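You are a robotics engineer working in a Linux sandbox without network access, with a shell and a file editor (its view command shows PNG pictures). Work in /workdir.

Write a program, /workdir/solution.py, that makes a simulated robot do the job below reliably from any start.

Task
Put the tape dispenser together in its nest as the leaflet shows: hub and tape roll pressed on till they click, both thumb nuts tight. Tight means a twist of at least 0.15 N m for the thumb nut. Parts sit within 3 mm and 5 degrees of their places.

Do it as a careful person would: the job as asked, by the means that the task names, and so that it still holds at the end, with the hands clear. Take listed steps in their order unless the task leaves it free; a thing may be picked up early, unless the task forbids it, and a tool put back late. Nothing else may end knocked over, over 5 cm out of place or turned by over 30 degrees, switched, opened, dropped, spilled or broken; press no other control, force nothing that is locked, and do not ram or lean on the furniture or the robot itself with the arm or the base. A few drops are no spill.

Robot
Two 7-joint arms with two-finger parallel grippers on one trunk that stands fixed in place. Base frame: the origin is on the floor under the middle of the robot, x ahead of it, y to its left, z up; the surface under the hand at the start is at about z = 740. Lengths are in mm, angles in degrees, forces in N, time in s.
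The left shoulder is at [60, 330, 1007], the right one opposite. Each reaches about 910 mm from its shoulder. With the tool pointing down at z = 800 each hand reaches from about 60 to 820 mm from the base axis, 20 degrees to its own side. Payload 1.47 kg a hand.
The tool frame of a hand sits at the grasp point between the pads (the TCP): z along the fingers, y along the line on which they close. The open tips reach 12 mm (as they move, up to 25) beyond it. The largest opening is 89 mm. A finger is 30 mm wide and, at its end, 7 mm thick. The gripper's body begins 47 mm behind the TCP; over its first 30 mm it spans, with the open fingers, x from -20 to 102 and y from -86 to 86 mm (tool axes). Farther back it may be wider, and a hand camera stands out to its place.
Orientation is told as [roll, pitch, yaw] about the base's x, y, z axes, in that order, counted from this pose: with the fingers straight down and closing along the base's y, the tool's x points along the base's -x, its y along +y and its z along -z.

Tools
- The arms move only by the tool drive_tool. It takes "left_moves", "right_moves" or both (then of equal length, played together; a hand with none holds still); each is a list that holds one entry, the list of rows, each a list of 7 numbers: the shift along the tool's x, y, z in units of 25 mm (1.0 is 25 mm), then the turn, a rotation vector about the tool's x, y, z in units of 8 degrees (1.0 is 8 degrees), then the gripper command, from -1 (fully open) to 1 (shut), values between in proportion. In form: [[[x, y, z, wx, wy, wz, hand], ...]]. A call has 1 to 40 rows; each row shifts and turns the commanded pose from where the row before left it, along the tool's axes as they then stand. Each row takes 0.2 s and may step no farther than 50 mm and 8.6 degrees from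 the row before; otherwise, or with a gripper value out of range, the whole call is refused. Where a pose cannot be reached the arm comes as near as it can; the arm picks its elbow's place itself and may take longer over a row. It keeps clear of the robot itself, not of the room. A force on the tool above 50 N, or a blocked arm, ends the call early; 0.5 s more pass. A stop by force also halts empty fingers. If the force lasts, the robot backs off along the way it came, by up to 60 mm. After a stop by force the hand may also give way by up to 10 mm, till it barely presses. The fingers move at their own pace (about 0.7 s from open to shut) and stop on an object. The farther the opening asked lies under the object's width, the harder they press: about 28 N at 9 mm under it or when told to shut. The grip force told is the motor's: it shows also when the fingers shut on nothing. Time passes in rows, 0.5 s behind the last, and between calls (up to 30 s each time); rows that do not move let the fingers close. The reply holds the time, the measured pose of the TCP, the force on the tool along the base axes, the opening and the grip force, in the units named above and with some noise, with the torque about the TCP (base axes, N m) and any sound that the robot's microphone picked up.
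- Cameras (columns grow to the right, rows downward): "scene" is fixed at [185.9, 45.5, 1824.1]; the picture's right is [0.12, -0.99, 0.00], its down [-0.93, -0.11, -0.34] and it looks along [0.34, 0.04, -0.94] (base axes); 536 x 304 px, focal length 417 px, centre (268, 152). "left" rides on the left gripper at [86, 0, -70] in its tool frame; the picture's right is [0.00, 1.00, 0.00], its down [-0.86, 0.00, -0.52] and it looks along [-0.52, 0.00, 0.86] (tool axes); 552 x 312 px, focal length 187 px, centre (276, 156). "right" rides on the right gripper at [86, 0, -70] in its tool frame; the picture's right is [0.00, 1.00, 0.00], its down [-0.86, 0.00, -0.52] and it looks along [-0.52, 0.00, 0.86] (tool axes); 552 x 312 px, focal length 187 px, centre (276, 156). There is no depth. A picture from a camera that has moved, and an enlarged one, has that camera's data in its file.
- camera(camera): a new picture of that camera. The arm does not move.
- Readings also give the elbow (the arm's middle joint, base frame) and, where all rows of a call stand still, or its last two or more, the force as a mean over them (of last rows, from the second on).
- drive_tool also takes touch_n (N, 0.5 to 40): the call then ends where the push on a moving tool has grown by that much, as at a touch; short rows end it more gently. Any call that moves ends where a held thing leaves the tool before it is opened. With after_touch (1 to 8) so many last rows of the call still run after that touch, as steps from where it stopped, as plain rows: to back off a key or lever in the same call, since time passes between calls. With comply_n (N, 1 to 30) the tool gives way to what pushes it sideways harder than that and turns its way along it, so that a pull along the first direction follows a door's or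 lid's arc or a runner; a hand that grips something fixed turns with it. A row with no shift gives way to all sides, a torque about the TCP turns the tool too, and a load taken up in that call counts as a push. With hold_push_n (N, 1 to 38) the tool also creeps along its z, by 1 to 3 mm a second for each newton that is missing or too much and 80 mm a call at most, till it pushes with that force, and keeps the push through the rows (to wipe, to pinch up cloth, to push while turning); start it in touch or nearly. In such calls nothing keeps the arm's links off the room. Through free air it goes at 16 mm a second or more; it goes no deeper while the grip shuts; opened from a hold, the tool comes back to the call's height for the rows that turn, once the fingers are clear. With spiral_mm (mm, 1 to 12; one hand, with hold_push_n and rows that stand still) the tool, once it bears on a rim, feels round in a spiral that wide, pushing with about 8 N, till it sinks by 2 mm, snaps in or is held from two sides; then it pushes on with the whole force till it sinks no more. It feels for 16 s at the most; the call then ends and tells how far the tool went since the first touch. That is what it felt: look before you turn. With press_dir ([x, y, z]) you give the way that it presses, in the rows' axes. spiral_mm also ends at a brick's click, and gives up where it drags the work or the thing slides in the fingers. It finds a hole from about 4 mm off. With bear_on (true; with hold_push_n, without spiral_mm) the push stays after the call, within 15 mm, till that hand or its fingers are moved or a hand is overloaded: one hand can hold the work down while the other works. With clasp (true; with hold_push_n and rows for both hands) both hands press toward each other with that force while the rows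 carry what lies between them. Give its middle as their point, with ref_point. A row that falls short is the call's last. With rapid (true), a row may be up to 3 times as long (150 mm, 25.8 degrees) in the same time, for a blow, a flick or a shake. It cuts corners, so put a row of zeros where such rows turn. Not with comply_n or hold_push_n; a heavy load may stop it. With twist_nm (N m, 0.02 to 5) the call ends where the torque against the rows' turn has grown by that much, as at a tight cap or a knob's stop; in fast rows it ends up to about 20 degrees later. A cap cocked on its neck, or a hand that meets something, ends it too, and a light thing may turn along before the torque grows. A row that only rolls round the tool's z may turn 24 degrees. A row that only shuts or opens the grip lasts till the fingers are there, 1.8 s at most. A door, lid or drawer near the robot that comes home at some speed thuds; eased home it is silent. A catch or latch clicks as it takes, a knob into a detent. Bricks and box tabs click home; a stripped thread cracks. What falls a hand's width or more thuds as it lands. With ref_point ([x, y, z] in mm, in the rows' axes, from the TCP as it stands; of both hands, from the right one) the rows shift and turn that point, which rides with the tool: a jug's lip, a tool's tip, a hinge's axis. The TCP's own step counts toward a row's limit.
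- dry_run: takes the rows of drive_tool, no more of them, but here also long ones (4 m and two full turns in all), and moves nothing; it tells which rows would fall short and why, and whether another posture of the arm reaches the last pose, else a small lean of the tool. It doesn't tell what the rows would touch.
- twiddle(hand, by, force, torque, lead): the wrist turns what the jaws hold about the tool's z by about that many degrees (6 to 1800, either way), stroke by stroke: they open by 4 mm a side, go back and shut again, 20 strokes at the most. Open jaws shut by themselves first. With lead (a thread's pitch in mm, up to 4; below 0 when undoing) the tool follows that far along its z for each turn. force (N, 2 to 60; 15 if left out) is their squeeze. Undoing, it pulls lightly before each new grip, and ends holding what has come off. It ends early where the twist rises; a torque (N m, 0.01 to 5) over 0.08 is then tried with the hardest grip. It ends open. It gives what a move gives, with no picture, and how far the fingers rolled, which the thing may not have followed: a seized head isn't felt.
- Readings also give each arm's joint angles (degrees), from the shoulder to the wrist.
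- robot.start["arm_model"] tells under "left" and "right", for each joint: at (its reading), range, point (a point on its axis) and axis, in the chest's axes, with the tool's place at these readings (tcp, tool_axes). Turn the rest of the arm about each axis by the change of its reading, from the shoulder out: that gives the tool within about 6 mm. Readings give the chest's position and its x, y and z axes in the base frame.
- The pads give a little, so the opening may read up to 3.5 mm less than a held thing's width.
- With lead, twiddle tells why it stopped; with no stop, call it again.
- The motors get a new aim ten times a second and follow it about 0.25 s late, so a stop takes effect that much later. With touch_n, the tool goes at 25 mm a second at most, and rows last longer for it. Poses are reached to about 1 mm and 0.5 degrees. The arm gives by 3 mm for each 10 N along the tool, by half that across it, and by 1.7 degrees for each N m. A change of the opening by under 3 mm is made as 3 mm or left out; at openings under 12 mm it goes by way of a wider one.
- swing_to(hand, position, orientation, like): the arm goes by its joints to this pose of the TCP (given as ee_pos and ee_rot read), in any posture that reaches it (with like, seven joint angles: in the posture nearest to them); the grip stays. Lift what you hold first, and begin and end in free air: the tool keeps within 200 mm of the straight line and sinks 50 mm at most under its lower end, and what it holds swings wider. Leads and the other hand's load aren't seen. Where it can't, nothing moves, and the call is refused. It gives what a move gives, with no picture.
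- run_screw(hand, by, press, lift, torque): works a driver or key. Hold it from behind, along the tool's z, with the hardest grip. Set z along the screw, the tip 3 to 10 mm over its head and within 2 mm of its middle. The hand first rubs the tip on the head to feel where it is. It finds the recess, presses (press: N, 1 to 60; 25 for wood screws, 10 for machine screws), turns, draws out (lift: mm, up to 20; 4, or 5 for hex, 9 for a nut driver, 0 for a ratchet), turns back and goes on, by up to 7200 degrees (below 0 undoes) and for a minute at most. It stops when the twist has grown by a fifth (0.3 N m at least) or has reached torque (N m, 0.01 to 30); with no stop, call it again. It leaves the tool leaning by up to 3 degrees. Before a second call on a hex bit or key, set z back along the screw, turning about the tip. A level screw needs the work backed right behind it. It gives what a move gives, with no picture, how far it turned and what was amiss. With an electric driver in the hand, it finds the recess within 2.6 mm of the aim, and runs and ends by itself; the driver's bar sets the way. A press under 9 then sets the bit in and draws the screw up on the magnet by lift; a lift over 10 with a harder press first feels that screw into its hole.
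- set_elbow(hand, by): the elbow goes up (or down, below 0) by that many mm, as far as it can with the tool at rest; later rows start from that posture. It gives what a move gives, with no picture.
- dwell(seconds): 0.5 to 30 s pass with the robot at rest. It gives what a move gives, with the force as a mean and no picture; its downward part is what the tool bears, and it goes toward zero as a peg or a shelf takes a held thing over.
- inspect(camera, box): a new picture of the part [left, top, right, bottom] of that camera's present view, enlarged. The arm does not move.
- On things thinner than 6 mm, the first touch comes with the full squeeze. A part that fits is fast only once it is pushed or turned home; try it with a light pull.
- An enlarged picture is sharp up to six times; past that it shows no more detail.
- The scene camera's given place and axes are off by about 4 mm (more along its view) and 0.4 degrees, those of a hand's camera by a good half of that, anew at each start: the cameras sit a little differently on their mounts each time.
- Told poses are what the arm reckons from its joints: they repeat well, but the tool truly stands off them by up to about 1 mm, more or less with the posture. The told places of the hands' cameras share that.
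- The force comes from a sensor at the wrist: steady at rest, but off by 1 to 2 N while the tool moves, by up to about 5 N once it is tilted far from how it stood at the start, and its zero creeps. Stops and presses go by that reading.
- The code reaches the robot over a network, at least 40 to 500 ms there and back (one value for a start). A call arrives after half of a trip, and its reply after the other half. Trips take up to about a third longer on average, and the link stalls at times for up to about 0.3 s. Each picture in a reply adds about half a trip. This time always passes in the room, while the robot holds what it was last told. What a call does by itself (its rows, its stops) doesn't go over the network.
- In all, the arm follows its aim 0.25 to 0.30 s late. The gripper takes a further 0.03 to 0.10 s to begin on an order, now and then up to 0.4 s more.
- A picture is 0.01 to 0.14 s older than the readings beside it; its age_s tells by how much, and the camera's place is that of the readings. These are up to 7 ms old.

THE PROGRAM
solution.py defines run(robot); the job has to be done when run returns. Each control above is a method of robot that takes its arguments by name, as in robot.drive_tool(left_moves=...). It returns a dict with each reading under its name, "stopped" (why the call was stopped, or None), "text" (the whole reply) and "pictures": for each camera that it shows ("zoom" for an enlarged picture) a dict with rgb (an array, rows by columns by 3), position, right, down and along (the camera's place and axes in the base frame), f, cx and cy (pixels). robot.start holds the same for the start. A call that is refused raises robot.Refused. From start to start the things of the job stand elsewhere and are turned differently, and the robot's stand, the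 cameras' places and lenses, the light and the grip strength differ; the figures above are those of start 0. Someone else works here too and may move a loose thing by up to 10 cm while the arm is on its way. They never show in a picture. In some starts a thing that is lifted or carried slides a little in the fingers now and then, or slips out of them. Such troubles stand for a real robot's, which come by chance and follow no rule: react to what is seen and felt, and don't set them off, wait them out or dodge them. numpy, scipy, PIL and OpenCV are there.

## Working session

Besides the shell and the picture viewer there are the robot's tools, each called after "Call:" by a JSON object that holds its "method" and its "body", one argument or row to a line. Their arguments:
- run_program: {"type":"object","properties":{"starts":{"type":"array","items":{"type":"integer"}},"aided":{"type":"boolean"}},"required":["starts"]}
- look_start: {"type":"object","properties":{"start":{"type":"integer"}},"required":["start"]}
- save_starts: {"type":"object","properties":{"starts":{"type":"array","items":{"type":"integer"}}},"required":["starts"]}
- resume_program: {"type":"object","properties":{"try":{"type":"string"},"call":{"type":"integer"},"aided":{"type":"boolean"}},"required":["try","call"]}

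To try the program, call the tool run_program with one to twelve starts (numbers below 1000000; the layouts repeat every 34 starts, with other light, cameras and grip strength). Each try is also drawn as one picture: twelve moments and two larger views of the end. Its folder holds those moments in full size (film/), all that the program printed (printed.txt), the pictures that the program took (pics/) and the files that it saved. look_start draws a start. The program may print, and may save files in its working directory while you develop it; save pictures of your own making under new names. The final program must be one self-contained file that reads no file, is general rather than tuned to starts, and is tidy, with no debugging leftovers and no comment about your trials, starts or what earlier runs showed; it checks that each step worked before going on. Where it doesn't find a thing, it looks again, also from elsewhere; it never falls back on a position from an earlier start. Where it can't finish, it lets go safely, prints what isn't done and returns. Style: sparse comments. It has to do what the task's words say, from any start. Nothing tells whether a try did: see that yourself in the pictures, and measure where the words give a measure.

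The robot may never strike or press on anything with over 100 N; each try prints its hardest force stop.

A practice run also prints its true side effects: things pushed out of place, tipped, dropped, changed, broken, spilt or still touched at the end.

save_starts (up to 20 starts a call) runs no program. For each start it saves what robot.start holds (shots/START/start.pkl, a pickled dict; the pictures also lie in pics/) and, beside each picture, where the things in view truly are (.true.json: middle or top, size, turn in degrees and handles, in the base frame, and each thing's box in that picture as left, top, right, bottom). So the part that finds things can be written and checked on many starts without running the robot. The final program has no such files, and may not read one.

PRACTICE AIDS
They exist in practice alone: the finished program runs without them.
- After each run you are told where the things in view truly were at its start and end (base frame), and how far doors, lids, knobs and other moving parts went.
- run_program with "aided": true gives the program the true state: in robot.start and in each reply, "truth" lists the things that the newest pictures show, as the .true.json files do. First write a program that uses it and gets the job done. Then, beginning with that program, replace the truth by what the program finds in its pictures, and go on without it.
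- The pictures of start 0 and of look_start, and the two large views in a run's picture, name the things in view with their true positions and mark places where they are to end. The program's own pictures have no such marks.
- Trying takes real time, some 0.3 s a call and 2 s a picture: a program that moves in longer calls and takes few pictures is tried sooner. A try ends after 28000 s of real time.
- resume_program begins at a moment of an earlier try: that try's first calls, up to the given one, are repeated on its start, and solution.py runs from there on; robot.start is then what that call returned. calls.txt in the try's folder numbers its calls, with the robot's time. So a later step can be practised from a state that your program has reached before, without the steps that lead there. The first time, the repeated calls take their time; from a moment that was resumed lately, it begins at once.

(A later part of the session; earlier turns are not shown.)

```bash
cd /workdir; for r in $(ls runs | awk -F_ '$1>=43 && $1!=61 && $1!=62 && $1!=99'); do echo "== $r $(grep -c twiddle runs/$r/solution.py)"; head -c 620 runs/$r/printed.txt; done | head -c 26000; grep -l twiddle runs/*/solution.py | head -20
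```

```text
== 043_start180 0
{'name': 'thumb nut', 'centre': [632.0, 58.0, 819.0], 'size': [23.0, 23.0, 12.0], 'yaw': -116.0, 'tilt': 0, 'foot_top_z': [813.0, 825.0]}
Traceback (most recent call last):
  File "solution.py", line 16, in run
    y0=r['right_ee_rot'][2]
       ~^^^^^^^^^^^^^^^^
KeyError: 'right_ee_rot'
== 044_start180 0
{'name': 'thumb nut', 'centre': [632.0, 58.0, 819.0], 'size': [23.0, 23.0, 12.0], 'yaw': -116.0, 'tilt': 0, 'foot_top_z': [813.0, 825.0]}
shut -74.1 0.02 22.4  (-116.0, 819.0) [-90.0, -93.0, -90.0]
27.6
t -91.9 0.12 22.4  (-134.0, 819.0) [-90.0, -94.0, -90.0]
s -93.7 0.15 22.4  (-136.0, 819.0) [-91.0, -94.0, -91.0]
s -95.9 0.11 22.4  (-138.0, 819.0) [-91.0, -94.0, -91.0]
s -97.9 0.13 22.4  (-140.0, 819.0) [-91.0, -94.0, -91.0]
s -99.6 0.13 22.4  (-141.0, 819.0) [-91.0, -94.0, -91.0]
s -101.7 0.11 22.4  (-143.0, 819.0) [-91.0, -94.0, -91.0]
s -103.7 0.12 22.4  (-145.0, 819.0) [-91.0, -94.0, -91.0]
s -105.7 0.09 22== 045_start180 0
{'name': 'thumb nut', 'centre': [632.0, 58.0, 819.0], 'size': [23.0, 23.0, 12.0], 'yaw': -116.0, 'tilt': 0, 'foot_top_z': [813.0, 825.0]}
shut -74.1 0.01 22.4   (-116.0, 819.0) [-90.0, -93.0, -90.0]
s -83.5 0.11 22.4   (-125.0, 819.0) [-91.0, -94.0, -91.0]
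s -93.7 0.12 22.4   (-135.0, 819.0) [-91.0, -94.0, -91.0]
s -103.8 0.12 22.4   (-146.0, 819.0) [-91.0, -94.0, -91.0]
s -113.6 0.12 22.4   (-155.0, 819.0) [-91.0, -94.0, -91.0]
s -123.6 0.18 22.4   (-165.0, 819.0) [-91.0, -94.0, -91.0]
s -133.7 0.14 22.4   (-174.0, 819.0) [-91.0, -94.0, -91.0]
s -143.4 0.21 22.9   (179.0, 819.0) [-91.0, -94.0, -91.0]
s -153.5 0.== 046_start180 0
grip 27.8 -107.0
8:2 16:4 24:3 26:24 26:16 26:20 26:30 [0.9, 1.7, -0.6]
26:23 26:18 26:41 26:29 26:20 26:25 26:34 [-0.3, 0.5, -0.6]
26:23 26:19 26:39 26:28 26:19 26:24 26:35 [-0.3, 0.8, -0.7]
26:22 26:17 26:38 26:29 26:20 26:25 26:33 [-0.5, 0.7, -0.8]
26:21 26:20 26:39 26:30 26:19 26:25 26:34 [-0.2, 0.4, -0.7]
26:20 26:19 26:34 26:26 26:19 26:24 26:35 [-0.1, 0.5, -0.9]
26:22 26:18 26:35 26:28 26:19 26:25 26:34 [-0.1, 0.5, -0.8]
undo 24:-14 17:-17 9:-1 1:0 -7:1 -15:-2 -23:1 -31:-2 -39:0 -47:-1 -55:2 -63:-1 -71:-1 -79:-1 -87:0 -95:-2 -104:-1 -111:0 -119:0 -128:0 -135:0 -143:1 -151:0 -159:-1 -167:-2 -175:1 -183:0 -1== 047_start180 0
grip 27.7 21.0
80.0 0.03
88:1 96:3 104:4 112:4 120:3 127:6 135:6 143:13 151:9 159:11 167:14 175:15 181:14 188:14 196:8 [-0.1, -0.3, -0.6]
203:17 209:22 212:19 215:18 216:13 217:17 221:20 225:14 227:18 228:16 229:18 232:23 234:26 236:9 238:11 [0.0, -0.4, -0.7]
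239:21 241:23 247:0 254:11 261:10 270:6 278:9 285:8 293:20 300:8 309:9 316:8 324:10 326:27 326:18 [-1.4, -1.0, -0.6]
326:31 326:33 326:24 326:-3 326:32 326:25 326:14 326:3 326:38 326:25 326:17 326:21 326:36 326:28 326:23 [-2.9, -0.8, -0.6]
326:32 326:31 326:25 326:21 326:45 326:38 327:30 327:32 328:56 331:71 331:65 330:59 331:75 336:118 341:96 [-12.5, -9.3, == 048_start180 0
== 049_start180 0
(2,16,8,24)0 grip 27.7 21.0
[{'name': 'side plate', 'centre': [594.0, 81.0, 816.0], 'size': [64.0, 91.0, 13.0], 'yaw': -90.0, 'tilt': 2, 'foot_top_z': [808.0, 824.0]}]
(2,15,7,23)80 0.03
87:0 (2,15,7,24)95:3 103:4 111:4 119:5 (2,16,7,24)127:8 135:7 (3,16,7,24)143:10 151:12 (3,16,7,25)159:12 167:13 (3,16,6,25)174:18 180:11 (3,16,7,24)188:-2 (3,15,6,24)196:1 [-3.8, -1.2, 0.7]
(4,15,5,25)203:17 208:22 211:20 212:15 213:11 215:20 219:19 (4,15,5,26)222:18 225:18 226:15 227:18 230:25 (5,15,5,26)233:22 234:20 235:14 [-0.2, -0.2, -0.4]
236:20 238:23 240:21 241:17 241:17 243:23 245:24 247:21 247:16 248:24 250:25 251:23 25== 050_start180 0
True 790.1218329210499
True 791.080002576376
False 791.080002576376
the left arm fell short
== 051_start180 0
True 790.2355924546309
True 791.0797275092907
False 791.0797275092907
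the left arm fell short
== 052_start180 0
[{'name': 'dispenser frame', 'centre': [594.0, 42.0, 788.0], 'size': [144.0, 110.0, 73.0], 'yaw': -90.0, 'tilt': 0, 'foot_top_z': [752.0, 825.0]}, {'name': 'side plate', 'centre': [594.0, 81.0, 815.0], 'size': [64.0, 91.0, 13.0], 'yaw': -90.0, 'tilt': 5, 'foot_top_z': [805.0, 826.0]}, {'name': 'thumb nut', 'centre': [631.0, 59.0, 819.0], 'size': [23.0, 23.0, 12.0], 'yaw': 56.0, 'tilt': 1, 'foot_top_z': [812.0, 825.0]}, {'name': 'thumb nut', 'centre': [557.0, 94.0, 819.0], 'size': [23.0, 23.0, 12.0], 'yaw': -131.0, 'tilt': 0, 'foot_top_z': [812.0, 825.0]}]
True 790.2795344968068
True 791.1414310972237
== 053_start180 0
5 [-1.8  0.7  4.2] 846.8 [(4, [594.0, 81.0, 815.0], [806.0, 825.0])]
10 [-4.7 -1.4 10.1] 846.8 [(3, [594.0, 81.0, 815.0], [806.0, 825.0])]
20 [-7.3 -4.1 20.6] 846.8 [(2, [595.0, 83.0, 816.0], [808.0, 824.0])]
30 [-10.3  -5.6  30.4] 846.8 [(1, [596.0, 83.0, 816.0], [809.0, 823.0])]
[(5, [594.0, 81.0, 815.0], [805.0, 826.0])]
2 [(5, [594.0, 81.0, 815.0], [805.0, 826.0])]
10 [(5, [594.0, 81.0, 815.0], [805.0, 826.0])]
30 [(5, [594.0, 81.0, 815.0], [805.0, 826.0])]
== 054_start180 0
== 055_start180 0
(1,16,8,23)0 grip 27.7 109.0
(1,16,8,24)81 -0.02
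(1,16,8,23)88:3 96:2 104:3 (2,16,8,24)112:2 (2,16,7,24)120:3 128:3 (3,16,7,24)136:1 144:2 (3,16,6,25)152:1 160:0 168:2 (4,16,6,25)176:0 (4,16,7,26)184:3 192:3 200:2 [-2.7, -0.5, -1.6]
(3,16,8,25)208:2 216:3 224:3 (4,16,8,25)232:3 (4,17,8,27)240:1 248:4 (4,17,8,26)256:4 264:5 272:11 (4,17,8,27)279:9 (4,18,8,27)285:12 (4,17,8,27)292:21 299:19 (4,17,8,26)306:20 312:22 [-0.3, 0.2, -0.5]
315:19 317:19 318:16 319:19 (4,17,8,27)323:26 326:21 (4,18,8,27)329:21 329:17 330:23 (4,18,8,28)331:29 (4,18,8,27)333:27 333:14 333:19 (4,17,8,27)334:31 335:29 [-0.5, 0.2, -0.5]
335
== 056_start180 0
[(0,88),(1,16)]0 grip 27.7 109.0 [631.5  57.7 841.8]
pre [(0,89),(2,16)]121:2 [(0,88),(4,17)]241:1
6 [(0,89),(4,17)]313:25 [(0,88),(4,17)]321:11 [(0,88),(4,18)]329:17 332:24 [(0,88),(4,17)]335:25 [(0,89),(4,17)]338:26
24 [(0,88),(4,17)]339:30 340:27 341:25 [(0,89),(4,17)]343:21 345:15 [(0,88),(4,17)]346:21
346
== 057_start180 0
[(0,88),(1,16)]0 grip 27.7 109.0 [631.5  57.7 841.8]
24 [(0,89),(2,16)]121:-3 [(0,88),(4,17)]241:-1 312:27 315:24 [(0,89),(4,17)]318:23 [(0,88),(4,17)]321:7 324:15 326:16 [(0,89),(4,17)]328:15 [(0,88),(4,18)]330:20
329
== 058_start180 0
[(0,88),(1,16)]0 grip 27.7 109.0 [631.5  57.7 841.8]
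pre [(0,89),(2,16)]121:-3 [(0,88),(4,17)]241:-1
314 [0.01, -0.09, 0.21] [-0.4, -0.3, -0.8] None
[(0,88),(4,18)]330 [-0.05, -0.07, 0.22] [0.0, -2.4, -0.4] None
[(0,88),(4,17)]335 [-0.04, -0.06, 0.27] [0.1, -2.3, -0.5] None
340 [-0.01, -0.06, 0.34] [0.0, -0.9, -0.5] None
347 [-0.04, -0.06, 0.23] [-0.1, -1.2, -0.7] None
[(0,89),(4,17)]354 [-0.07, -0.08, 0.17] [-0.1, -2.4, -0.7] None
[(0,88),(4,17)]359 [-0.06, -0.05, 0.22] [-0.1, -0.2, -0.8] None
[(0,89),(4,17)]365 [-0.09, -0.04, 0.2] [-2.5, -1.0, -0.7] None
[(0,88),(4,17)]365
== 059_start180 0
[(0,88),(4,17)]0 grip 28.0 104.0 [631.4  58.1 842.2]
5 0.3  | 9 0.32  | [(0,89),(4,17)]12 0.27  | [(0,88),(4,17)]13 0.24  | 15 0.19  | 17 0.08  | [(0,89),(4,17)]19 0.18  | 21 0.18  | [(0,88),(4,17)]23 0.2  | 25 0.24  | 25
== 060_start180 0
[(0,88),(4,17)]0 grip 28.0 79.0 [631.4  58.1 841.6]
[(0,89),(4,17)]-3:-21 -4:-18 -4:-18 [(0,88),(4,17)]-5:-15 -6:-16 -6:-10 -6:-15 -7:-17 -8:-23 -9:-27 -10:-24 [(0,89),(4,17)]-11:-22 [(0,89),(4,18)]-12:-22 -13:-16 -13:-21 -14:-18 -15:-16 -15:-15 -16:-12 -16:-9 [(0,89),(5,18)]-16:-17 -17:-26 -18:-22 -20:-33
[(0,88),(5,18)]-20
== 063_start175 0
[(0,88),(4,15)]0 grip 27.5 179.0 [556.   95.  841.6]
A 2:18 2:18 2:17 2:16 2:16 2:16 2:19 2:19
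1
== 064_start180 0
119(2,16):-1
149(3,16):-2 179(3,16):-1 209(3,16):-2
5 [-0.4 -0.4  5.4] 1.3 209(2,15) 
15 [-3.8 -3.2 15.3] 1.1 209(1,16) 
209(3,16)
217(3,16):-1 225(3,16):-2 233(4,16):0 241(4,17):1 249(4,17):4 257(4,17):3 265(4,17):4 273(4,17):6
== 065_start180 0
119(2,16):-2
239(4,18):2
270(4,17):4 286(4,18):6
5 [-2.3 -1.4  5.1] 1.4 285(2,16) 
10 [-3.2 -2.3  9.6] 1.3 285(2,16) 
15 [-5.1 -2.5 15.3] 1.7 285(1,16) 
22 [-5.6 -3.1 21.9] 1.6 285(1,16) 
30 [-6.6 -3.3 29.5] 1.8 284(2,16) 
284(4,18)
292(4,17):12 299(4,17):9 307(4,17):11 310(4,17):11 312(4,17):11 313(4,17):10 314(4,17):12 316(4,17):13 318(4,17):13 320(4,17):13 321(4,17):13 322(4,17):14
323(4,17):14 326(4,17):16 327(4,18):16 328(4,18):14 328(4,18):13 330(4,18):16 331(4,18):16 331(4,18):14 331(4,18):15 332(4,18):19 333(4,18):15 333(4,17):14
331(4,17):-4 330(4,17):-6 328(4,18):-4 325(4,18):-6 323(4,17):2
== 066_start180 0
119(2,15):-2
127(3,15):1 135(3,15):3 143(3,15):7 151(2,15):0 159(2,15):2
touch [ 0.3 -0.4 -0.8] [-0.6 -0.4  0.1] 158(2,15)
push [ 0.9  2.1 -2.2] [-2.   0.1  9.3] 158(2,15)
turn [ 1.5  1.  -0.8] [-1.9 -1.4  9.8] 22.9 False 171(1,16)
open [ 1.6  1.2 -0.4] [-0.4  0.1 -0.8]
171(2,15):6 176(2,15):6 183(2,15):8 189(2,15):9
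touch [-2.6 -0.8 -0.9] [-1.8 -0.3  2. ] 187(2,15)
push [-1.7  2.8 -3.1] [-4.9  1.  15.1] 187(2,15)
turn [-0.5  2.1 -1.3] [-4.2 -0.1 14.9] 23.1 False 199(1,16)
open [-2.   1.1 -1.8] [-2.6 -1.   0. ]
; bear(22)
              ~~~~^^^^
  File "solution.py", line 1702, in bear
    arm.aim = arm.tool; arm.== 067_start180 0
120(2,15):-4
140(3,15):2 160(3,15):5 171(4,15):7 186(4,15):7
push [ 1.2  1.3 -5.2] [-2.9 -1.  12.2] 186(2,15) turn [ 1.6  0.2 -4.1] [-2.5 -1.7 12. ] 22.9 False 211(1,16) 211(4,15):12 212(4,15):11
push [ 1.2  2.  -5.2] [-4.  -1.7 11.3] 212(1,15) turn [ 1.8  0.8 -4. ] [-3.3 -2.3 11.5] 23.1 False 236(1,16) 236(5,15):13 238(5,15):14
push [ 1.1  2.1 -5.3] [-4.2 -1.3 15. ] 237(1,15) turn [ 2.4  1.5 -4.1] [-3.2 -1.5 16. ] 23.1 False 260(1,16) 261(5,15):19 262(5,15):19
push [ 1.3  3.  -5.2] [-4.8 -1.1 15.6] 261(1,16) turn [ 1.8  2.2 -3.9] [-4.3 -2.1 15.6] 22.9 False 283(1,16) 285(5,15):22 285(5,15):1
push [ 1.4  2.5 -5.7== 068_start180 1
165(3,15) 827.7 [631.1, 57.9, 841.3] ['fingers rolled: 151.0', 'strokes: 3', 'stopped: the twist at the wrist rose to the torque asked for']
181(4,15) 840.4 [631.0, 57.1, 840.8] ['fingers rolled: 10.0', 'strokes: 2', 'stopped: the twist at the wrist rose to the torque asked for']
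220(4,15) 860.8 [631.0, 58.1, 840.9] ['fingers rolled: 200.0', 'strokes: 2']
232(5,15) 880.2 [631.3, 57.5, 840.5] ['fingers rolled: 200.0', 'strokes: 2']
240(5,15) 908.6 [630.9, 57.7, 840.3] ['fingers rolled: 200.0', 'strokes: 3']
== 069_start180 0
2148:03!(-3,0) 2167:03!(-1,-1) 2191:02(6,7) 2213:02(8,6) 2237:02(11,6) 2259:02(8,6) 2283:02(9,8) 2306:02(11,8) 2309:02!(-3,0) 2310:02!(-4,0) 2309:02!(-1,0) 2312:05(23,-1) 2313:05(18,0) 2311:05!(-7,0) == 070_start180 0
2040:01(5,5) 2063:01(10,5) 2087:01(8,5) 2110:01(9,5) 2134:02(8,5) 2157:02(9,5) 2180:02(7,4) 2204:02(6,5) 2228:02(5,5) 2251:02(13,5) 2275:02(11,4) 2297:02(10,5) 2320:02(14,6) 2333:02!(-6,0) 2356:02(12,6) 2377:02(12,5) 2381:02!(-3,0) 2381:02!(-5,0) 2381:02!(-6,0) 2382:05(18,-1) 2382:05(22,-1) 2381:05!(-9,-1) == 071_start180 0
-1:-9 -2:-6 -3:-10 -4:-11 -5:-12 -6:-9 -7:-9 -8:-7 -9:-12 -10:-9 -11:-9 -12:-11 -13:-8 -14:-7 -15:-10 -16:-8
-19:-7 -20:-13 -21:-10 -22:-10 -23:-13 -24:-12 -25:-15 -26:-11 -27:-12 -28:-9 -29:-13 -29:-10 -31:-12 -32:-11 -33:-10 -34:-14
-31:11 -29:11 -27:12 -25:12 -23:13 -21:14 -19:18 -17:17 -15:16 -13:17 -11:17 -9:16
-9:16 -8:16 -7:19 -6:16 -5:17 -4:18 -3:20 -1:22 0:21 1:30 1:37 1:44
1:29 1:26 1:30 1:30 1:28 1:25 1:29 1:28 1:25 1:33 1:37 1:42
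== 072_start180 0
-168.0 819.0 04 | -48.0 819.0 04 | 72.0 819.0 03 | -168.0 819.0 03 | 
2019:01(1,0) 2082:01(-2,-1) 2145:01(1,-1) 2172:02!(-14,0) 2172:02!(-7,-1) 2173:02(23,-1) 2173:02(22,0) 2172:02!(-9,0) == 073_start180 0
119(2,15):-1
127(3,15):2 135(3,15):4 143(2,15):0 151(2,15):1
lift 1 [ 0.5 -0.8 -1.5] [('disp', 0, 789.0), ('side', 2, 816.0)]
lift 2 [ 0.3 -0.6 -1.3] [('disp', 0, 790.0), ('side', 2, 817.0)]
lift 3 [ 0.1 -0.5 -3.6] [('disp', 0, 791.0), ('side', 2, 818.0)]
156(3,15):7 162(3,15):7 168(2,15):3 174(2,15):3 180(2,15):8 186(2,15):6 192(2,15):7 198(2,15):9
== 074_start180 0
1(4,15):33 1(4,16):32 1(4,16):27 1(4,16):19 1(4,16):18 1(2,16):36
1(4,15):34 1(4,15):32 1(4,16):27 1(4,15):20 1(4,16):20 1(4,16):36
-1(4,15):-21 -2(4,15):-20 -3(4,15):-20 -6(3,15):-2 -10(4,15):-3 -12(4,15):-3 -16(4,15):-1 -19(4,15):-2 -21(4,15):-2 -24(4,15):-3
-22(4,15):7 -18(4,15):8 -12(4,15):6 -7(4,15):7 -1(4,16):8 3(3,15):5 9(4,16):11 15(2,15):9
== 075_start180 0
2380(5,15):-19 2380(5,15):-19 2379(5,16):-16 2379(5,16):-12 2379(5,15):-12 2379(5,16):-16
(0, 0, 1) [ 0.5 -1.  -1.2] d0/9 s3/36; (0, 0, 3) [ 0.3 -0.7 -3.5] d0/11 s3/38; 
2380(5,15):16 2380(5,15):8 2380(5,15):12
(0, 2, 0) [ 0.5 -2.2 -0.1] d0/9 s2/35; (0, 3, 0) [ 0.7 -3.4  0. ] d0/9 s2/35; (0, -2, 0) [0.4 2.7 0. ] d0/8 s2/35; (0, -3, 0) [ 0.9  3.3 -0.1] d0/9 s2/35; (2, 0, 0) [-2.  -0.9  0.3] d0/9 s2/35; (3, 0, 0) [-4.1 -0.6  1.2] d0/9 s2/35; (-2, 0, 0) [ 2.6 -1.4 -0.2] d0/9 s2/35; (-3, 0, 0) [ 3.9 -1.4 -0.2] d1/9 s2/36; (0, 0, 0, 0, 0, 3) [-2.  -1.5  0.3] d0/9 s2/35; (0, 0, 0, 0, 0, -3) [ 1.1 -1.7  0. ] d0/9 s2/35;== 076_start180 0
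2379(5,15):-22 2379(5,16):-19 2379(5,16):-12 2379(5,16):-16 2378(5,16):-28 2378(5,16):-24 2378(5,16):-21 2378(5,16):-17 2378(5,15):-12 2377(5,15):-26
2377(5,16):-27 2377(5,16):-21 2376(5,16):-16 2377(5,16):-13 2376(5,16):-23 2376(5,16):-24 2376(5,16):-23 2376(5,16):-15 2376(5,15):-6 2375(5,15):-14
== 077_start180 0
2146(3,16):-1 2158(3,16):-3 2170(4,16):-2 2182(4,16):-2 2194(4,16):0
(0, 0, 0) [-0.3 -0.5  0. ] d0/8 s2/36; (0, 0, 0, -2, 0, 0) [ 0.2  0.2 -0.4] d0/9 s0/36; (0, 0, -1, -3, 0, 0) [ 0.  -0.3  1.9] d0/9 s0/36; (0, 0, 0, -5, 0, 0) [-0.2  1.3  2. ] d2/10 s2/37; (0, 0, 1, -5, 0, 0) [ 0.5  0.3 -0.2] d2/10 s2/37; 
2200(3,16):-2 2206(3,16):1 2212(3,16):0 2218(4,16):3 2224(4,16):3 2230(4,17):1
== 078_start180 0
2134(1,16)>2158(1,16) 0.07 5N | 2157(1,16)>2181(1,16) 0.0 5N | 2180(2,16)>2205(1,16) 0.09 6N | 2204(3,16)>2228(2,17) 0.06 5N | 2228(3,16)>2252(2,16) 0.07 4N | 2252(2,16)>2275(3,17) 0.05 5N | 2275(2,16)>2297(3,16) 0.07 4N | 
2303(4,17):17 2305(4,17):23 2305(4,17):13 2306(4,17):13 2306(4,17):8 2306(4,17):14
== 079_start180 0
2126(2,15):-4
[2126(2,15) 9N dz -0.7] 2137(2,15) 0.05 10N | 2149(3,15) 0.08 10N | 2161(3,15) 0.09 10N | 2172(3,15) 0.14 10N | 2184(3,15) 0.08 10N | 2195(4,15) 0.13 9N | dz -1.3
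2197(4,15):7 2199(4,15):10 2202(4,15):2 2206(4,15):8 2212(4,15):9 2218(4,15):11
== 080_start180 0
2116(2,15):-2
-80 [9, 19, 14] True
False [-0.7 -0.1  0. ]
[-1.5  0.6  3.9] [-0.6  0.  -0.2] 2116(1,15)
[-2.2  0.8  5.7] [-0.6  0.  -0.3] 2116(1,15)
[-3.1  1.2  7.7] [-0.5  0.  -0.4] 2116(1,15)
2124(1,15):1 2131(1,15):-2 2139(1,15):0 2148(1,15):0 2155(2,15):0
2163(2,15):2 2171(2,15):2 2179(2,15):2 2187(2,15):0 2195(2,15):1
2203(2,15):4 2211(2,15):3 2219(2,15):2 2227(2,15):4 2235(2,15):3
2243(2,15):2 2251(2,15):2 2259(2,15):2 2267(2,15):4 2275(2,15):3
[-2.5  0.6  7.6]
2275(5,15):15 2275(5,15):19 2276(5,15):20 2278(5,15):18 2279(5,15):19 2280(5,15):19
2277(5,15):-7 2275(5,15):-5 2275(5,15):-5 2273(5,15):-3 2273(5,15== 081_start180 0
2295(2,15):5 2309(2,15):12
2309(2,15):25 2329(2,15):4
2344(2,15):5 2359(2,15):8
2371(2,15):8 2390(2,15):7
2398(2,15):28 2398(2,15):12
2398(2,15):30 2398(2,15):14
2398(2,15):30 2398(2,15):12
2398(2,15):30 2398(2,15):12
2398(2,15):31 2398(2,15):14
2398(2,15):30 2398(2,15):11
== 082_start180 0
2397(2,15):-13 2397(2,15):-13 2397(2,15):-11 2397(2,15):-9 2397(2,15):-17 2394(2,15):-5 2392(2,15):-1 2389(2,15):-3 2386(2,15):-3 2383(2,15):-3
2386(2,15):8 2390(2,15):8 2395(2,15):9 2398(2,15):32 2398(2,15):28 2398(2,15):26 2398(2,15):20 2398(2,15):11
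2398(2,15):17 2398(2,15):14 2398(2,15):17 2398(2,15):30 2398(2,15):30 2398(2,15):22 2398(2,15):21 2398(2,15):15
== 083_start180 0
hold [-1.3 -0.5 20.5] [582.2 111.6 840.2] 2116(1,15)
2136(1,15):1 2156(1,15):-1
2175(1,15):1 2196(2,15):1
2216(2,15):3 2236(2,15):2
2256(2,15):-1 2273(2,15):4
2293(2,15):2 2309(2,15):11
2309(2,15):28 2328(2,15):6
2344(2,15):8 2354(2,15):25
== 084_start180 0
hold [ 2.4 -5.7 13.5] [581.1 113.3 840.2] 2115(1,16)
hold [ 2.8 -5.1 13.4] [579.4 116.8 840.5] 2115(3,17)
2135(3,17):3 2155(3,17):3
2175(3,17):3 2195(2,17):7
2215(2,17):5 2235(1,17):6
2255(1,16):3 2272(1,16):9
2292(1,16):5 2307(1,16):12
2308(1,16):27 2327(1,16):9
2343(1,16):7 2353(1,16):30
== 085_start180 0
2353(2,15):-19 2353(2,15):-22 2352(2,15):-24 2352(2,15):-22 2352(2,15):-19 2352(2,15):-17 2352(2,15):-16 2352(2,15):-14
2370(2,15):9 2389(2,15):10
2399(2,15):29 2399(2,15):14
2399(2,15):29 2399(2,15):14
2399(2,15):31 2399(2,15):13
2399(2,15):28 2399(2,15):17
2399(2,15):30 2399(2,15):13
2398(2,15):-14 2398(2,15):-11 2398(2,15):-9 2398(2,15):-12 2398(2,15):-20 2397(2,15):-22 2397(2,15):-24 2397(2,15):-26
== 086_start180 0
1900(1,16):2
1990(1,16):-2
2020(1,16):-2
2049(1,16):-1
2079(2,16):-2
2109(2,16):-1
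2139(3,16):-3
2169(3,16):-2
2199(3,16):-2
2229(4,17):-2
2259(4,17):5
2286(4,17):8
== 087_start180 0
2141(2,15):1
2153(2,15):-16 2135(3,16):-4
2149(3,15):12 2163(2,15):1 2166(3,15):13
2166(3,16):19 2166(3,16):30 2166(3,16):13
2166(3,16):21 2166(3,16):30 2166(3,16):13
2176(4,15):2
2147(3,15):-3 2129(4,15):-1
2143(4,15):2 2157(3,15):4 2170(3,15):7
2184(3,15):7 2198(3,15):7 2212(3,15):10
2223(3,16):14 2236(3,16):14 2249(2,16):18
2252(2,15):12 2264(2,16):17 2269(2,16):16
== 088_start180 0
2106(2,15):-2
True
12.1
-35 [12, 16, 13]
True [632.2  59.4 841.6]
2106(1,15)
hold [-0.3 -0.2 -3.4] [582.   89.9 842.8] 2106(2,17)
2115(2,17):1 2125(2,17):3 2135(2,17):1
2145(2,17):2 2155(2,17):3 2165(2,17):1
2175(2,17):0 2185(2,17):3 2195(2,17):2
2205(2,17):2 2215(2,17):2 2224(2,17):1
2234(2,16):4 2244(2,17):1 2254(2,17):4
== 089_start180 0
(0, 2, 0) [ 0.3 -2.3  0.4] d0/8 s1/36; 
2089(1,16):-1
2101(2,16):-2 2113(2,16):0 2125(3,16):0 2137(3,16):1 2149(4,16):-1 2161(4,16):0
2173(4,16):1 2185(4,16):0 2197(3,16):0 2209(3,16):-2 2221(4,16):2
2112(4,16):3
1990(3,16):2
(0, -2, 0) [-0.2  1.2  0.5] d0/8 s1/36; 
2090(1,16):1
2102(2,16):-1 2114(2,16):0 2126(3,16):-1 2138(3,16):-2 2150(3,16):-3 2162(4,16):-1
2174(4,16):1 2186(4,16):-2 2198(3,16):-1 2210(3,16):-1 2222(4,16):2
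2112(4,16):4
1990(2,16):3
(2, 0, 0) [-3.6  0.1  1.5] d0/9 s0/36; 
2089(1,16):-1
2102(2,16):-2 2114(2,16):-2 2125(3,16):-3 2137(3,16):0 2149(3,16):-2 2161(3,16):-1
2173(4,16):0 2185(4,16):1 == 090_start180 0
2120(2,16):0
2250(4,17):0
2180(4,16):3
2110(4,16):3
2119(3,16):-1 2128(3,16):0 2137(3,16):-1
2146(3,16):0 2155(4,16):0 2164(4,16):-2
2173(4,16):0 2182(4,16):-2 2192(4,16):-1
2201(3,16):-2 2210(3,16):1 2219(4,16):1
2228(4,17):1 2237(4,17):2 2246(4,17):2
== 091_start180 0
2110(0,-54):0
2120(0,-54):0 2130(0,-54):1 2140(0,-54):6 2150(0,-54):11 2160(0,-54):15 2161(0,-54):35
2161(0,-54):25 2161(0,-54):11 2161(0,-54):28 2161(0,-54):22 2161(0,-54):12 2161(0,-54):36
== 092_start180 0
1900(1,16):2
1810(1,16):3
1720(1,16):3
1720(1,16)
hold [ 0.2  0.1 -1.2] [582.9  89.4 842.3] 1720(1,17)
1735(1,17):-2 1750(1,17):-2
1765(1,17):-3 1780(1,17):-2
1795(1,17):-2 1810(1,17):-2
1825(1,17):-2 1840(1,17):-2
1855(1,17):1 1870(1,17):-2
1885(1,17):-4 1900(1,17):-2
1915(1,17):-2 1930(1,17):0
1945(1,17):-2 1960(1,17):-3
1975(1,17):-2 1989(1,17):-1
2005(1,17):-2 2020(1,17):-2
2035(1,17):-1 2050(1,17):0
2065(1,17):-3 2080(1,17):-1
2095(1,17):-1 2110(1,17):-2
2125(1,17):0 2140(2,17):2
2155(2,17):1 2168(2,17):5
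2183(2,17):4 2197(3,17):4
== 093_start180 0
(0, 0, -1, 0, 0, 0) [-0.9 -0.9  1.9] [ 0.2  -0.21  0.  ] d0/9 s3/37 2203(3,17):4 2209(3,17):4 2214(3,17):5
(0, 0, -2, -2, 0, 0) [-0.1 -0.   2.9] [ 0.29 -0.19  0.05] d1/10 s2/37 2219(3,17):7 2225(3,17):7 2231(3,17):8
(0, 0, -3, -4, 0, 0) [ 0.4 -0.1  4.8] [ 0.32 -0.19  0.02] d1/9 s3/37 2232(3,17):7 2234(3,17):9 2240(3,17):11
(0, 0, -5, -4, 0, 0) [-1.1 -2.4  7.8] [ 0.15 -0.23  0.06] d0/9 s3/37 2240(3,17):9 2241(3,17):8 2242(3,17):8
(0, 0, -5, -6, 0, 0) [-0.5 -1.6  8.2] [ 0.28 -0.22  0.07] d1/9 s3/37 2242(4,17):0 2242(4,17):-1 2242(3,17):1
(0, 0, -1, 0, 0, 0) [-1.2 -1.2 -3.1] [ 0.02 -0.04  0.04] d1/10 s4/39 2240(4,19== 094_start180 0
== 095_start180 0
250 the left arm was stopped: stopped in row 2 (left hand): the force on the tool changed by as much as was asked (hand on the other arm); the commanded pose now lies on the row's line, as far along as the tool got
== 096_start180 0
hold [-0.7  0.4 11.1] [582.5 111.4 840.4] 2116(1,15)
2132(1,15):-1 2148(1,15):0
2164(2,15):-2 2180(2,15):-2
2196(2,15):1 2211(2,15):2
2228(2,15):5 2244(2,15):4
2260(2,15):1 2275(2,15):2
2292(2,15):4 2308(2,15):4
2306(5,15)
== 097_start180 0
1950(1,16):4
False [0.2 0.1 0.5]
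hold [ 0.7 -0.1  7.2] [605.8 110.3 837.4] 1950(0,16)
1962(0,16):-1 1974(0,16):0
1986(0,16):-1 1998(0,16):0
2010(0,16):-1 2022(0,16):-1
2034(0,16):-2 2046(0,16):-1
2058(0,16):-2 2070(0,16):0
2081(0,16):-1 2094(0,16):1
2106(0,16):2 2117(1,16):3
2129(1,16):2 2141(1,16):7
2153(2,16):3 2165(2,16):4
2176(2,16):8 2188(2,16):7
== 098_start180 0
2070(0,-54):0
2080(0,-54):1 2090(0,-54):0 2100(0,-54):1 2110(0,-54):1
2118(0,-54):0 2126(0,-54):1 2134(0,-54):4 2142(0,-54):6
2148(0,-54):10 2154(0,-54):15 2159(0,-54):18 2162(0,-54):32 2162(0,-54):25 2162(0,-54):20
2161(0,-54):20 2161(0,-54):10 2162(0,-54):29
== 100_start179 0
The dispenser is assembled.
== 101_start180 0
2026(1,16):-1
2070(1,16):-1
2080(1,16):1 2090(1,16):2 2100(1,16):0 2110(1,16):0
2118(1,16):-1 2126(1,16):0 2134(1,16):0 2142(2,16):-1
2148(2,16):1 2154(2,16):2 2160(2,16):0 2166(2,16):-1 2171(2,15):22 2171(2,15):16
2171(2,15):19 2171(2,15):12 2171(2,15):26
== 102_start180 0
2116(2,15):-1
2116(2,15)>2134(2,15) 0.12 6N | 2133(2,15)>2149(2,15) 0.17 6N | 2148(2,15)>2164(2,15) 0.12 7N | 2164(2,15)>2180(2,15) 0.12 7N | 2179(2,15)>2194(2,15) 0.1 7N | 2193(2,15)>2208(2,15) 0.14 6N | 2209(4,15):14 2212(3,16):14 2214(4,15):11 2215(4,15):11
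2212(4,15):-4 2209(4,16):-3 2207(4,15):-3
runs/009_start4/solution.py
runs/010_start38/solution.py
runs/068_start180/solution.py
```

View /workdir/runs/051_start180/side.png

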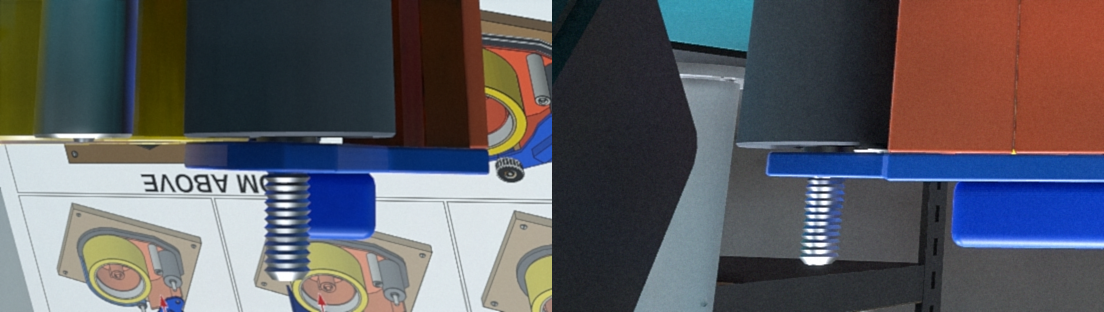

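```bash
cd /workdir/dev; cat strip.py sv.py; for r in 086 096 097 098 101; do echo "== $r"; ls ../runs/${r}_start180/pics | tr '\n' ' ' | cut -c1-300; echo; tail -12 ../runs/${r}_start180/solution.py; done; ls -t /tmp/*.py | head; ls -t *.py | head
```

```text
import glob,sys,numpy as np
from PIL import Image
n=int(sys.argv[2])
fs=sorted(glob.glob(f'/workdir/runs/{sys.argv[1]}*/pics/*zoom.png'))[-n:]
ims=[np.array(Image.open(f).convert('RGB').rotate(180).crop((176,96,376,216)).resize((500,300),Image.BICUBIC)) for f in fs]
while len(ims)%3: ims.append(0*ims[0])
a=np.vstack([np.hstack(ims[i:i+3]) for i in range(0,len(ims),3)])/255.
Image.fromarray((a**0.7*255).astype('uint8')).save('/workdir/dev/a.png')
import glob,sys,numpy as np
from PIL import Image
n=int(sys.argv[2])
fs=sorted(glob.glob(f'/workdir/runs/{sys.argv[1]}*/pics/*zoom.png'))[-n:]
ims=[np.array(Image.open(f).convert('RGB').rotate(180).resize((828,468),Image.BICUBIC)) for f in fs]
while len(ims)%2: ims.append(0*ims[0])
a=np.vstack([np.hstack(ims[i:i+2]) for i in range(0,len(ims),2)])/255.
Image.fromarray((a**0.7*255).astype('uint8')).save('/workdir/dev/a.png')
== 086
429_left.json 429_left.png 430_right.json 430_right.png 432_right.json 432_right.png 438_right.json 438_right.png 441_zoom.json 441_zoom.png 445_right.json 445_right.png 448_zoom.json 448_zoom.png 453_right.json 453_right.png 456_zoom.json 456_zoom.png 460_right.json 460_right.png 463_zoom.json 463_

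        eye = np.array(target) - d * np.array([np.cos(np.radians(h)), np.sin(np.radians(h)), 0])
        T = pointing_down(eye, h + 180, -38) @ pose(-arm.eye[:3, 3])
        arm.move(job.aloft(T)); arm.lower(T)
    L, R = job.arms
    R.asked_gap = 27
    first = pointing_down(R.tool[:3, 3] + 3 * UP, 65)
    R.move(first)
    st.update(s=1990, arm=R, first=first); truth()
    side_cam(L, (631, 58, 812), 250, 260)
    def snap(): L.look(np.array([(631, 58, 814.)]))
    turn_by(1, -90); snap(); turn_by(1, 90); snap()
    for _ in range(10): turn_by(1, 30); snap()
== 096
636_left.json 636_left.png 637_right.json 637_right.png 638_right.json 638_right.png 647_right.json 647_right.png 652_zoom.json 652_zoom.png 663_right.json 663_right.png 666_right.json 666_right.png 673_right.json 673_right.png 676_right.json 676_right.png 683_zoom.json 683_zoom.png 694_right.json 6

    first = R.tool
    st.update(s=2116, arm=R, first=first); truth()
    def snap():
        s = dict(st)
        R.move(raised(first, 30), pose((0, -120, 60)) @ first); R.jaws(OPEN)
        side_cam(R, (631, 58, 811), 75, 260); R.look(np.array([(628, 60, 814.)]))
        R.move(job.aloft(R.aim)); R.asked_gap = 29; R.move(pose((0, -120, 60)) @ first, raised(first, 30)); R.settle(raised(first, 16)); R.feel(-16 * UP)
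    hold(L, 12); snap()
    for _ in range(3):
        for _ in range(2): turn_by(2, 16)
        snap()
    L.move(raised(L.aim, 12)); print(truth()); snap()
== 097
430_left.json 430_left.png 431_right.json 431_right.png 433_right.json 433_right.png 437_right.json 437_right.png 455_right.json 455_right.png 459_right.json 459_right.png 462_right.json 462_right.png 468_right.json 468_right.png 471_right.json 471_right.png 477_right.json 477_right.png 480_right.js

        return f0
    R.asked_gap = 27
    first = pointing_down(R.tool[:3, 3] + 3 * UP, 20); R.move(first)
    st.update(s=1990, arm=R, first=first); truth()
    turn_by(1, -40)
    st['first'] = pointing_down(first[:3, 3], -38); R.move(st['first'])
    T = finger_pose(apply(job.frame.pose, (-81, 15, 60.7)), 90, 90, 62)
    L.jaws(0); back = pose(60 * turn(90 * UP)[:, 0] + 20 * UP) @ T
    L.move(raised(back, 100), back); L.move(raised(T, 6)); L.move(raised(T, 4)); f0 = L.force
    print(L.feel(-10 * UP, 3, 1.5), np.round(L.tool[:3, 3] - T[:3, 3], 1))
    hold(L, 7, f0)
    for _ in range(10): turn_by(2, 12)
== 098
285_zoom.json 285_zoom.png 286_left.json 286_left.png 287_right.json 287_right.png 288_right.json 288_right.png 290_zoom.json 290_zoom.png 292_zoom.json 292_zoom.png 293_right.json 293_right.png 303_zoom.json 303_zoom.png 305_zoom.json 305_zoom.png 306_zoom.json 306_zoom.png 318_zoom.json 318_zoom.p

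        L.asked_gap = 29; L.settle(raised(first, 16)); L.feel(-16 * UP)
        st.clear(); st.update(s=b, arm=L, first=first); print(truth())
        return f0
    has_plate = any(x['name'] == 'side plate' and x['centre'][2] > 800 for x in robot.camera(camera='right')['truth'])
    if not has_plate: loose(job.plate, 364, -199, 56)
    loose(A, 598, -257); loose(B, 748, -318)
    put(A)
    def snap(): L.look(np.array([(557, 93, 817.)]))
    run_down(R, A, 45, 0)
    side_cam(L, (557, 93, 812), 290, 260); snap()
    run_down(R, A, 45, 1980); snap()
    turn_by(1, 90); snap(); turn_by(4, 10); snap(); turn_by(4, 8); snap(); turn_by(6, 6); turn_by(3, 6); snap()
== 101
313_zoom.json 313_zoom.png 314_left.json 314_left.png 315_right.json 315_right.png 317_zoom.json 317_zoom.png 319_zoom.json 319_zoom.png 320_right.json 320_right.png 330_zoom.json 330_zoom.png 332_zoom.json 332_zoom.png 333_zoom.json 333_zoom.png 342_zoom.json 342_zoom.png 349_right.json 349_right.p

        first = pointing_down(first[:3, 3], -20); side = pose((25, -12, 0))
        L.move(pointing_down((520, 400, 1060), -20), pointing_down((700, 280, 1000), -40), side @ raised(first, 120), side @ raised(first, 35))
        L.asked_gap = 29; L.settle(raised(first, 16)); L.feel(-16 * UP)
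        st.clear(); st.update(s=b, arm=L, first=first); print(truth())
        return f0
    loose(A, 598, -257); loose(B, 748, -318)
    put(A)
    def snap(): L.look(np.array([(557, 93, 817.)]))
    run_down(R, A, 18, 0)
    side_cam(L, (557, 93, 812), 290, 260); snap()
    run_down(R, A, 18, 1980, 58); snap()
    turn_by(1, 45); turn_by(1, 45); snap(); turn_by(4, 10); snap(); turn_by(4, 8); snap(); turn_by(6, 6); turn_by(3, 6); snap()
/tmp/body.py
/tmp/b.py
/tmp/e.py
/tmp/final.py
/tmp/t9b.py
/tmp/e9.py
/tmp/e8.py
/tmp/e7.py
/tmp/e6.py
/tmp/e5.py
head_z.py
two3.py
two2.py
sv.py
edge.py
strip.py
head_y.py
two.py
body_lift.py
head_t.py
```

```bash
cd /workdir/dev; python strip.py 086 12; cp a.png b.png; cat edge.py; python sv.py 096 5
```

```text
import glob,sys,numpy as np
from PIL import Image
n=int(sys.argv[2])
fs=sorted(glob.glob(f'/workdir/runs/{sys.argv[1]}*/pics/*zoom.png'))[-n:]
def edge(a,x0,x1,y0,y1,ch):
    p=(a[y0:y1,x0:x1]@np.array(ch,float)).mean(1); lo,hi=p[:2].mean(),p[-2:].mean()
    return y1-np.clip((p-lo)/(hi-lo),0,1).sum()
for th,f in zip((1900,1990,2020,2049,2079,2109,2139,2169,2199,2229,2259,2286),fs):
    a=np.array(Image.open(f).convert('RGB').rotate(180)).astype(float)
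    k=23/108.5
    nut=edge(a,222,232,141,158,(1,1,1)); wall=edge(a,305,312,173,188,(1,0,-1))
    tip=edge(a,230,235,157,174,(-1,0,1)); far=edge(a,365,375,150,168,(-1,0,1))
    print(th,'nut %.2f  thread %.2f'%((wall-nut)*k,(wall-nut)*k+(th-2160)/360),'plate tip %.2f far %.2f'%((wall-tip)*k,(wall-far)*k))
```

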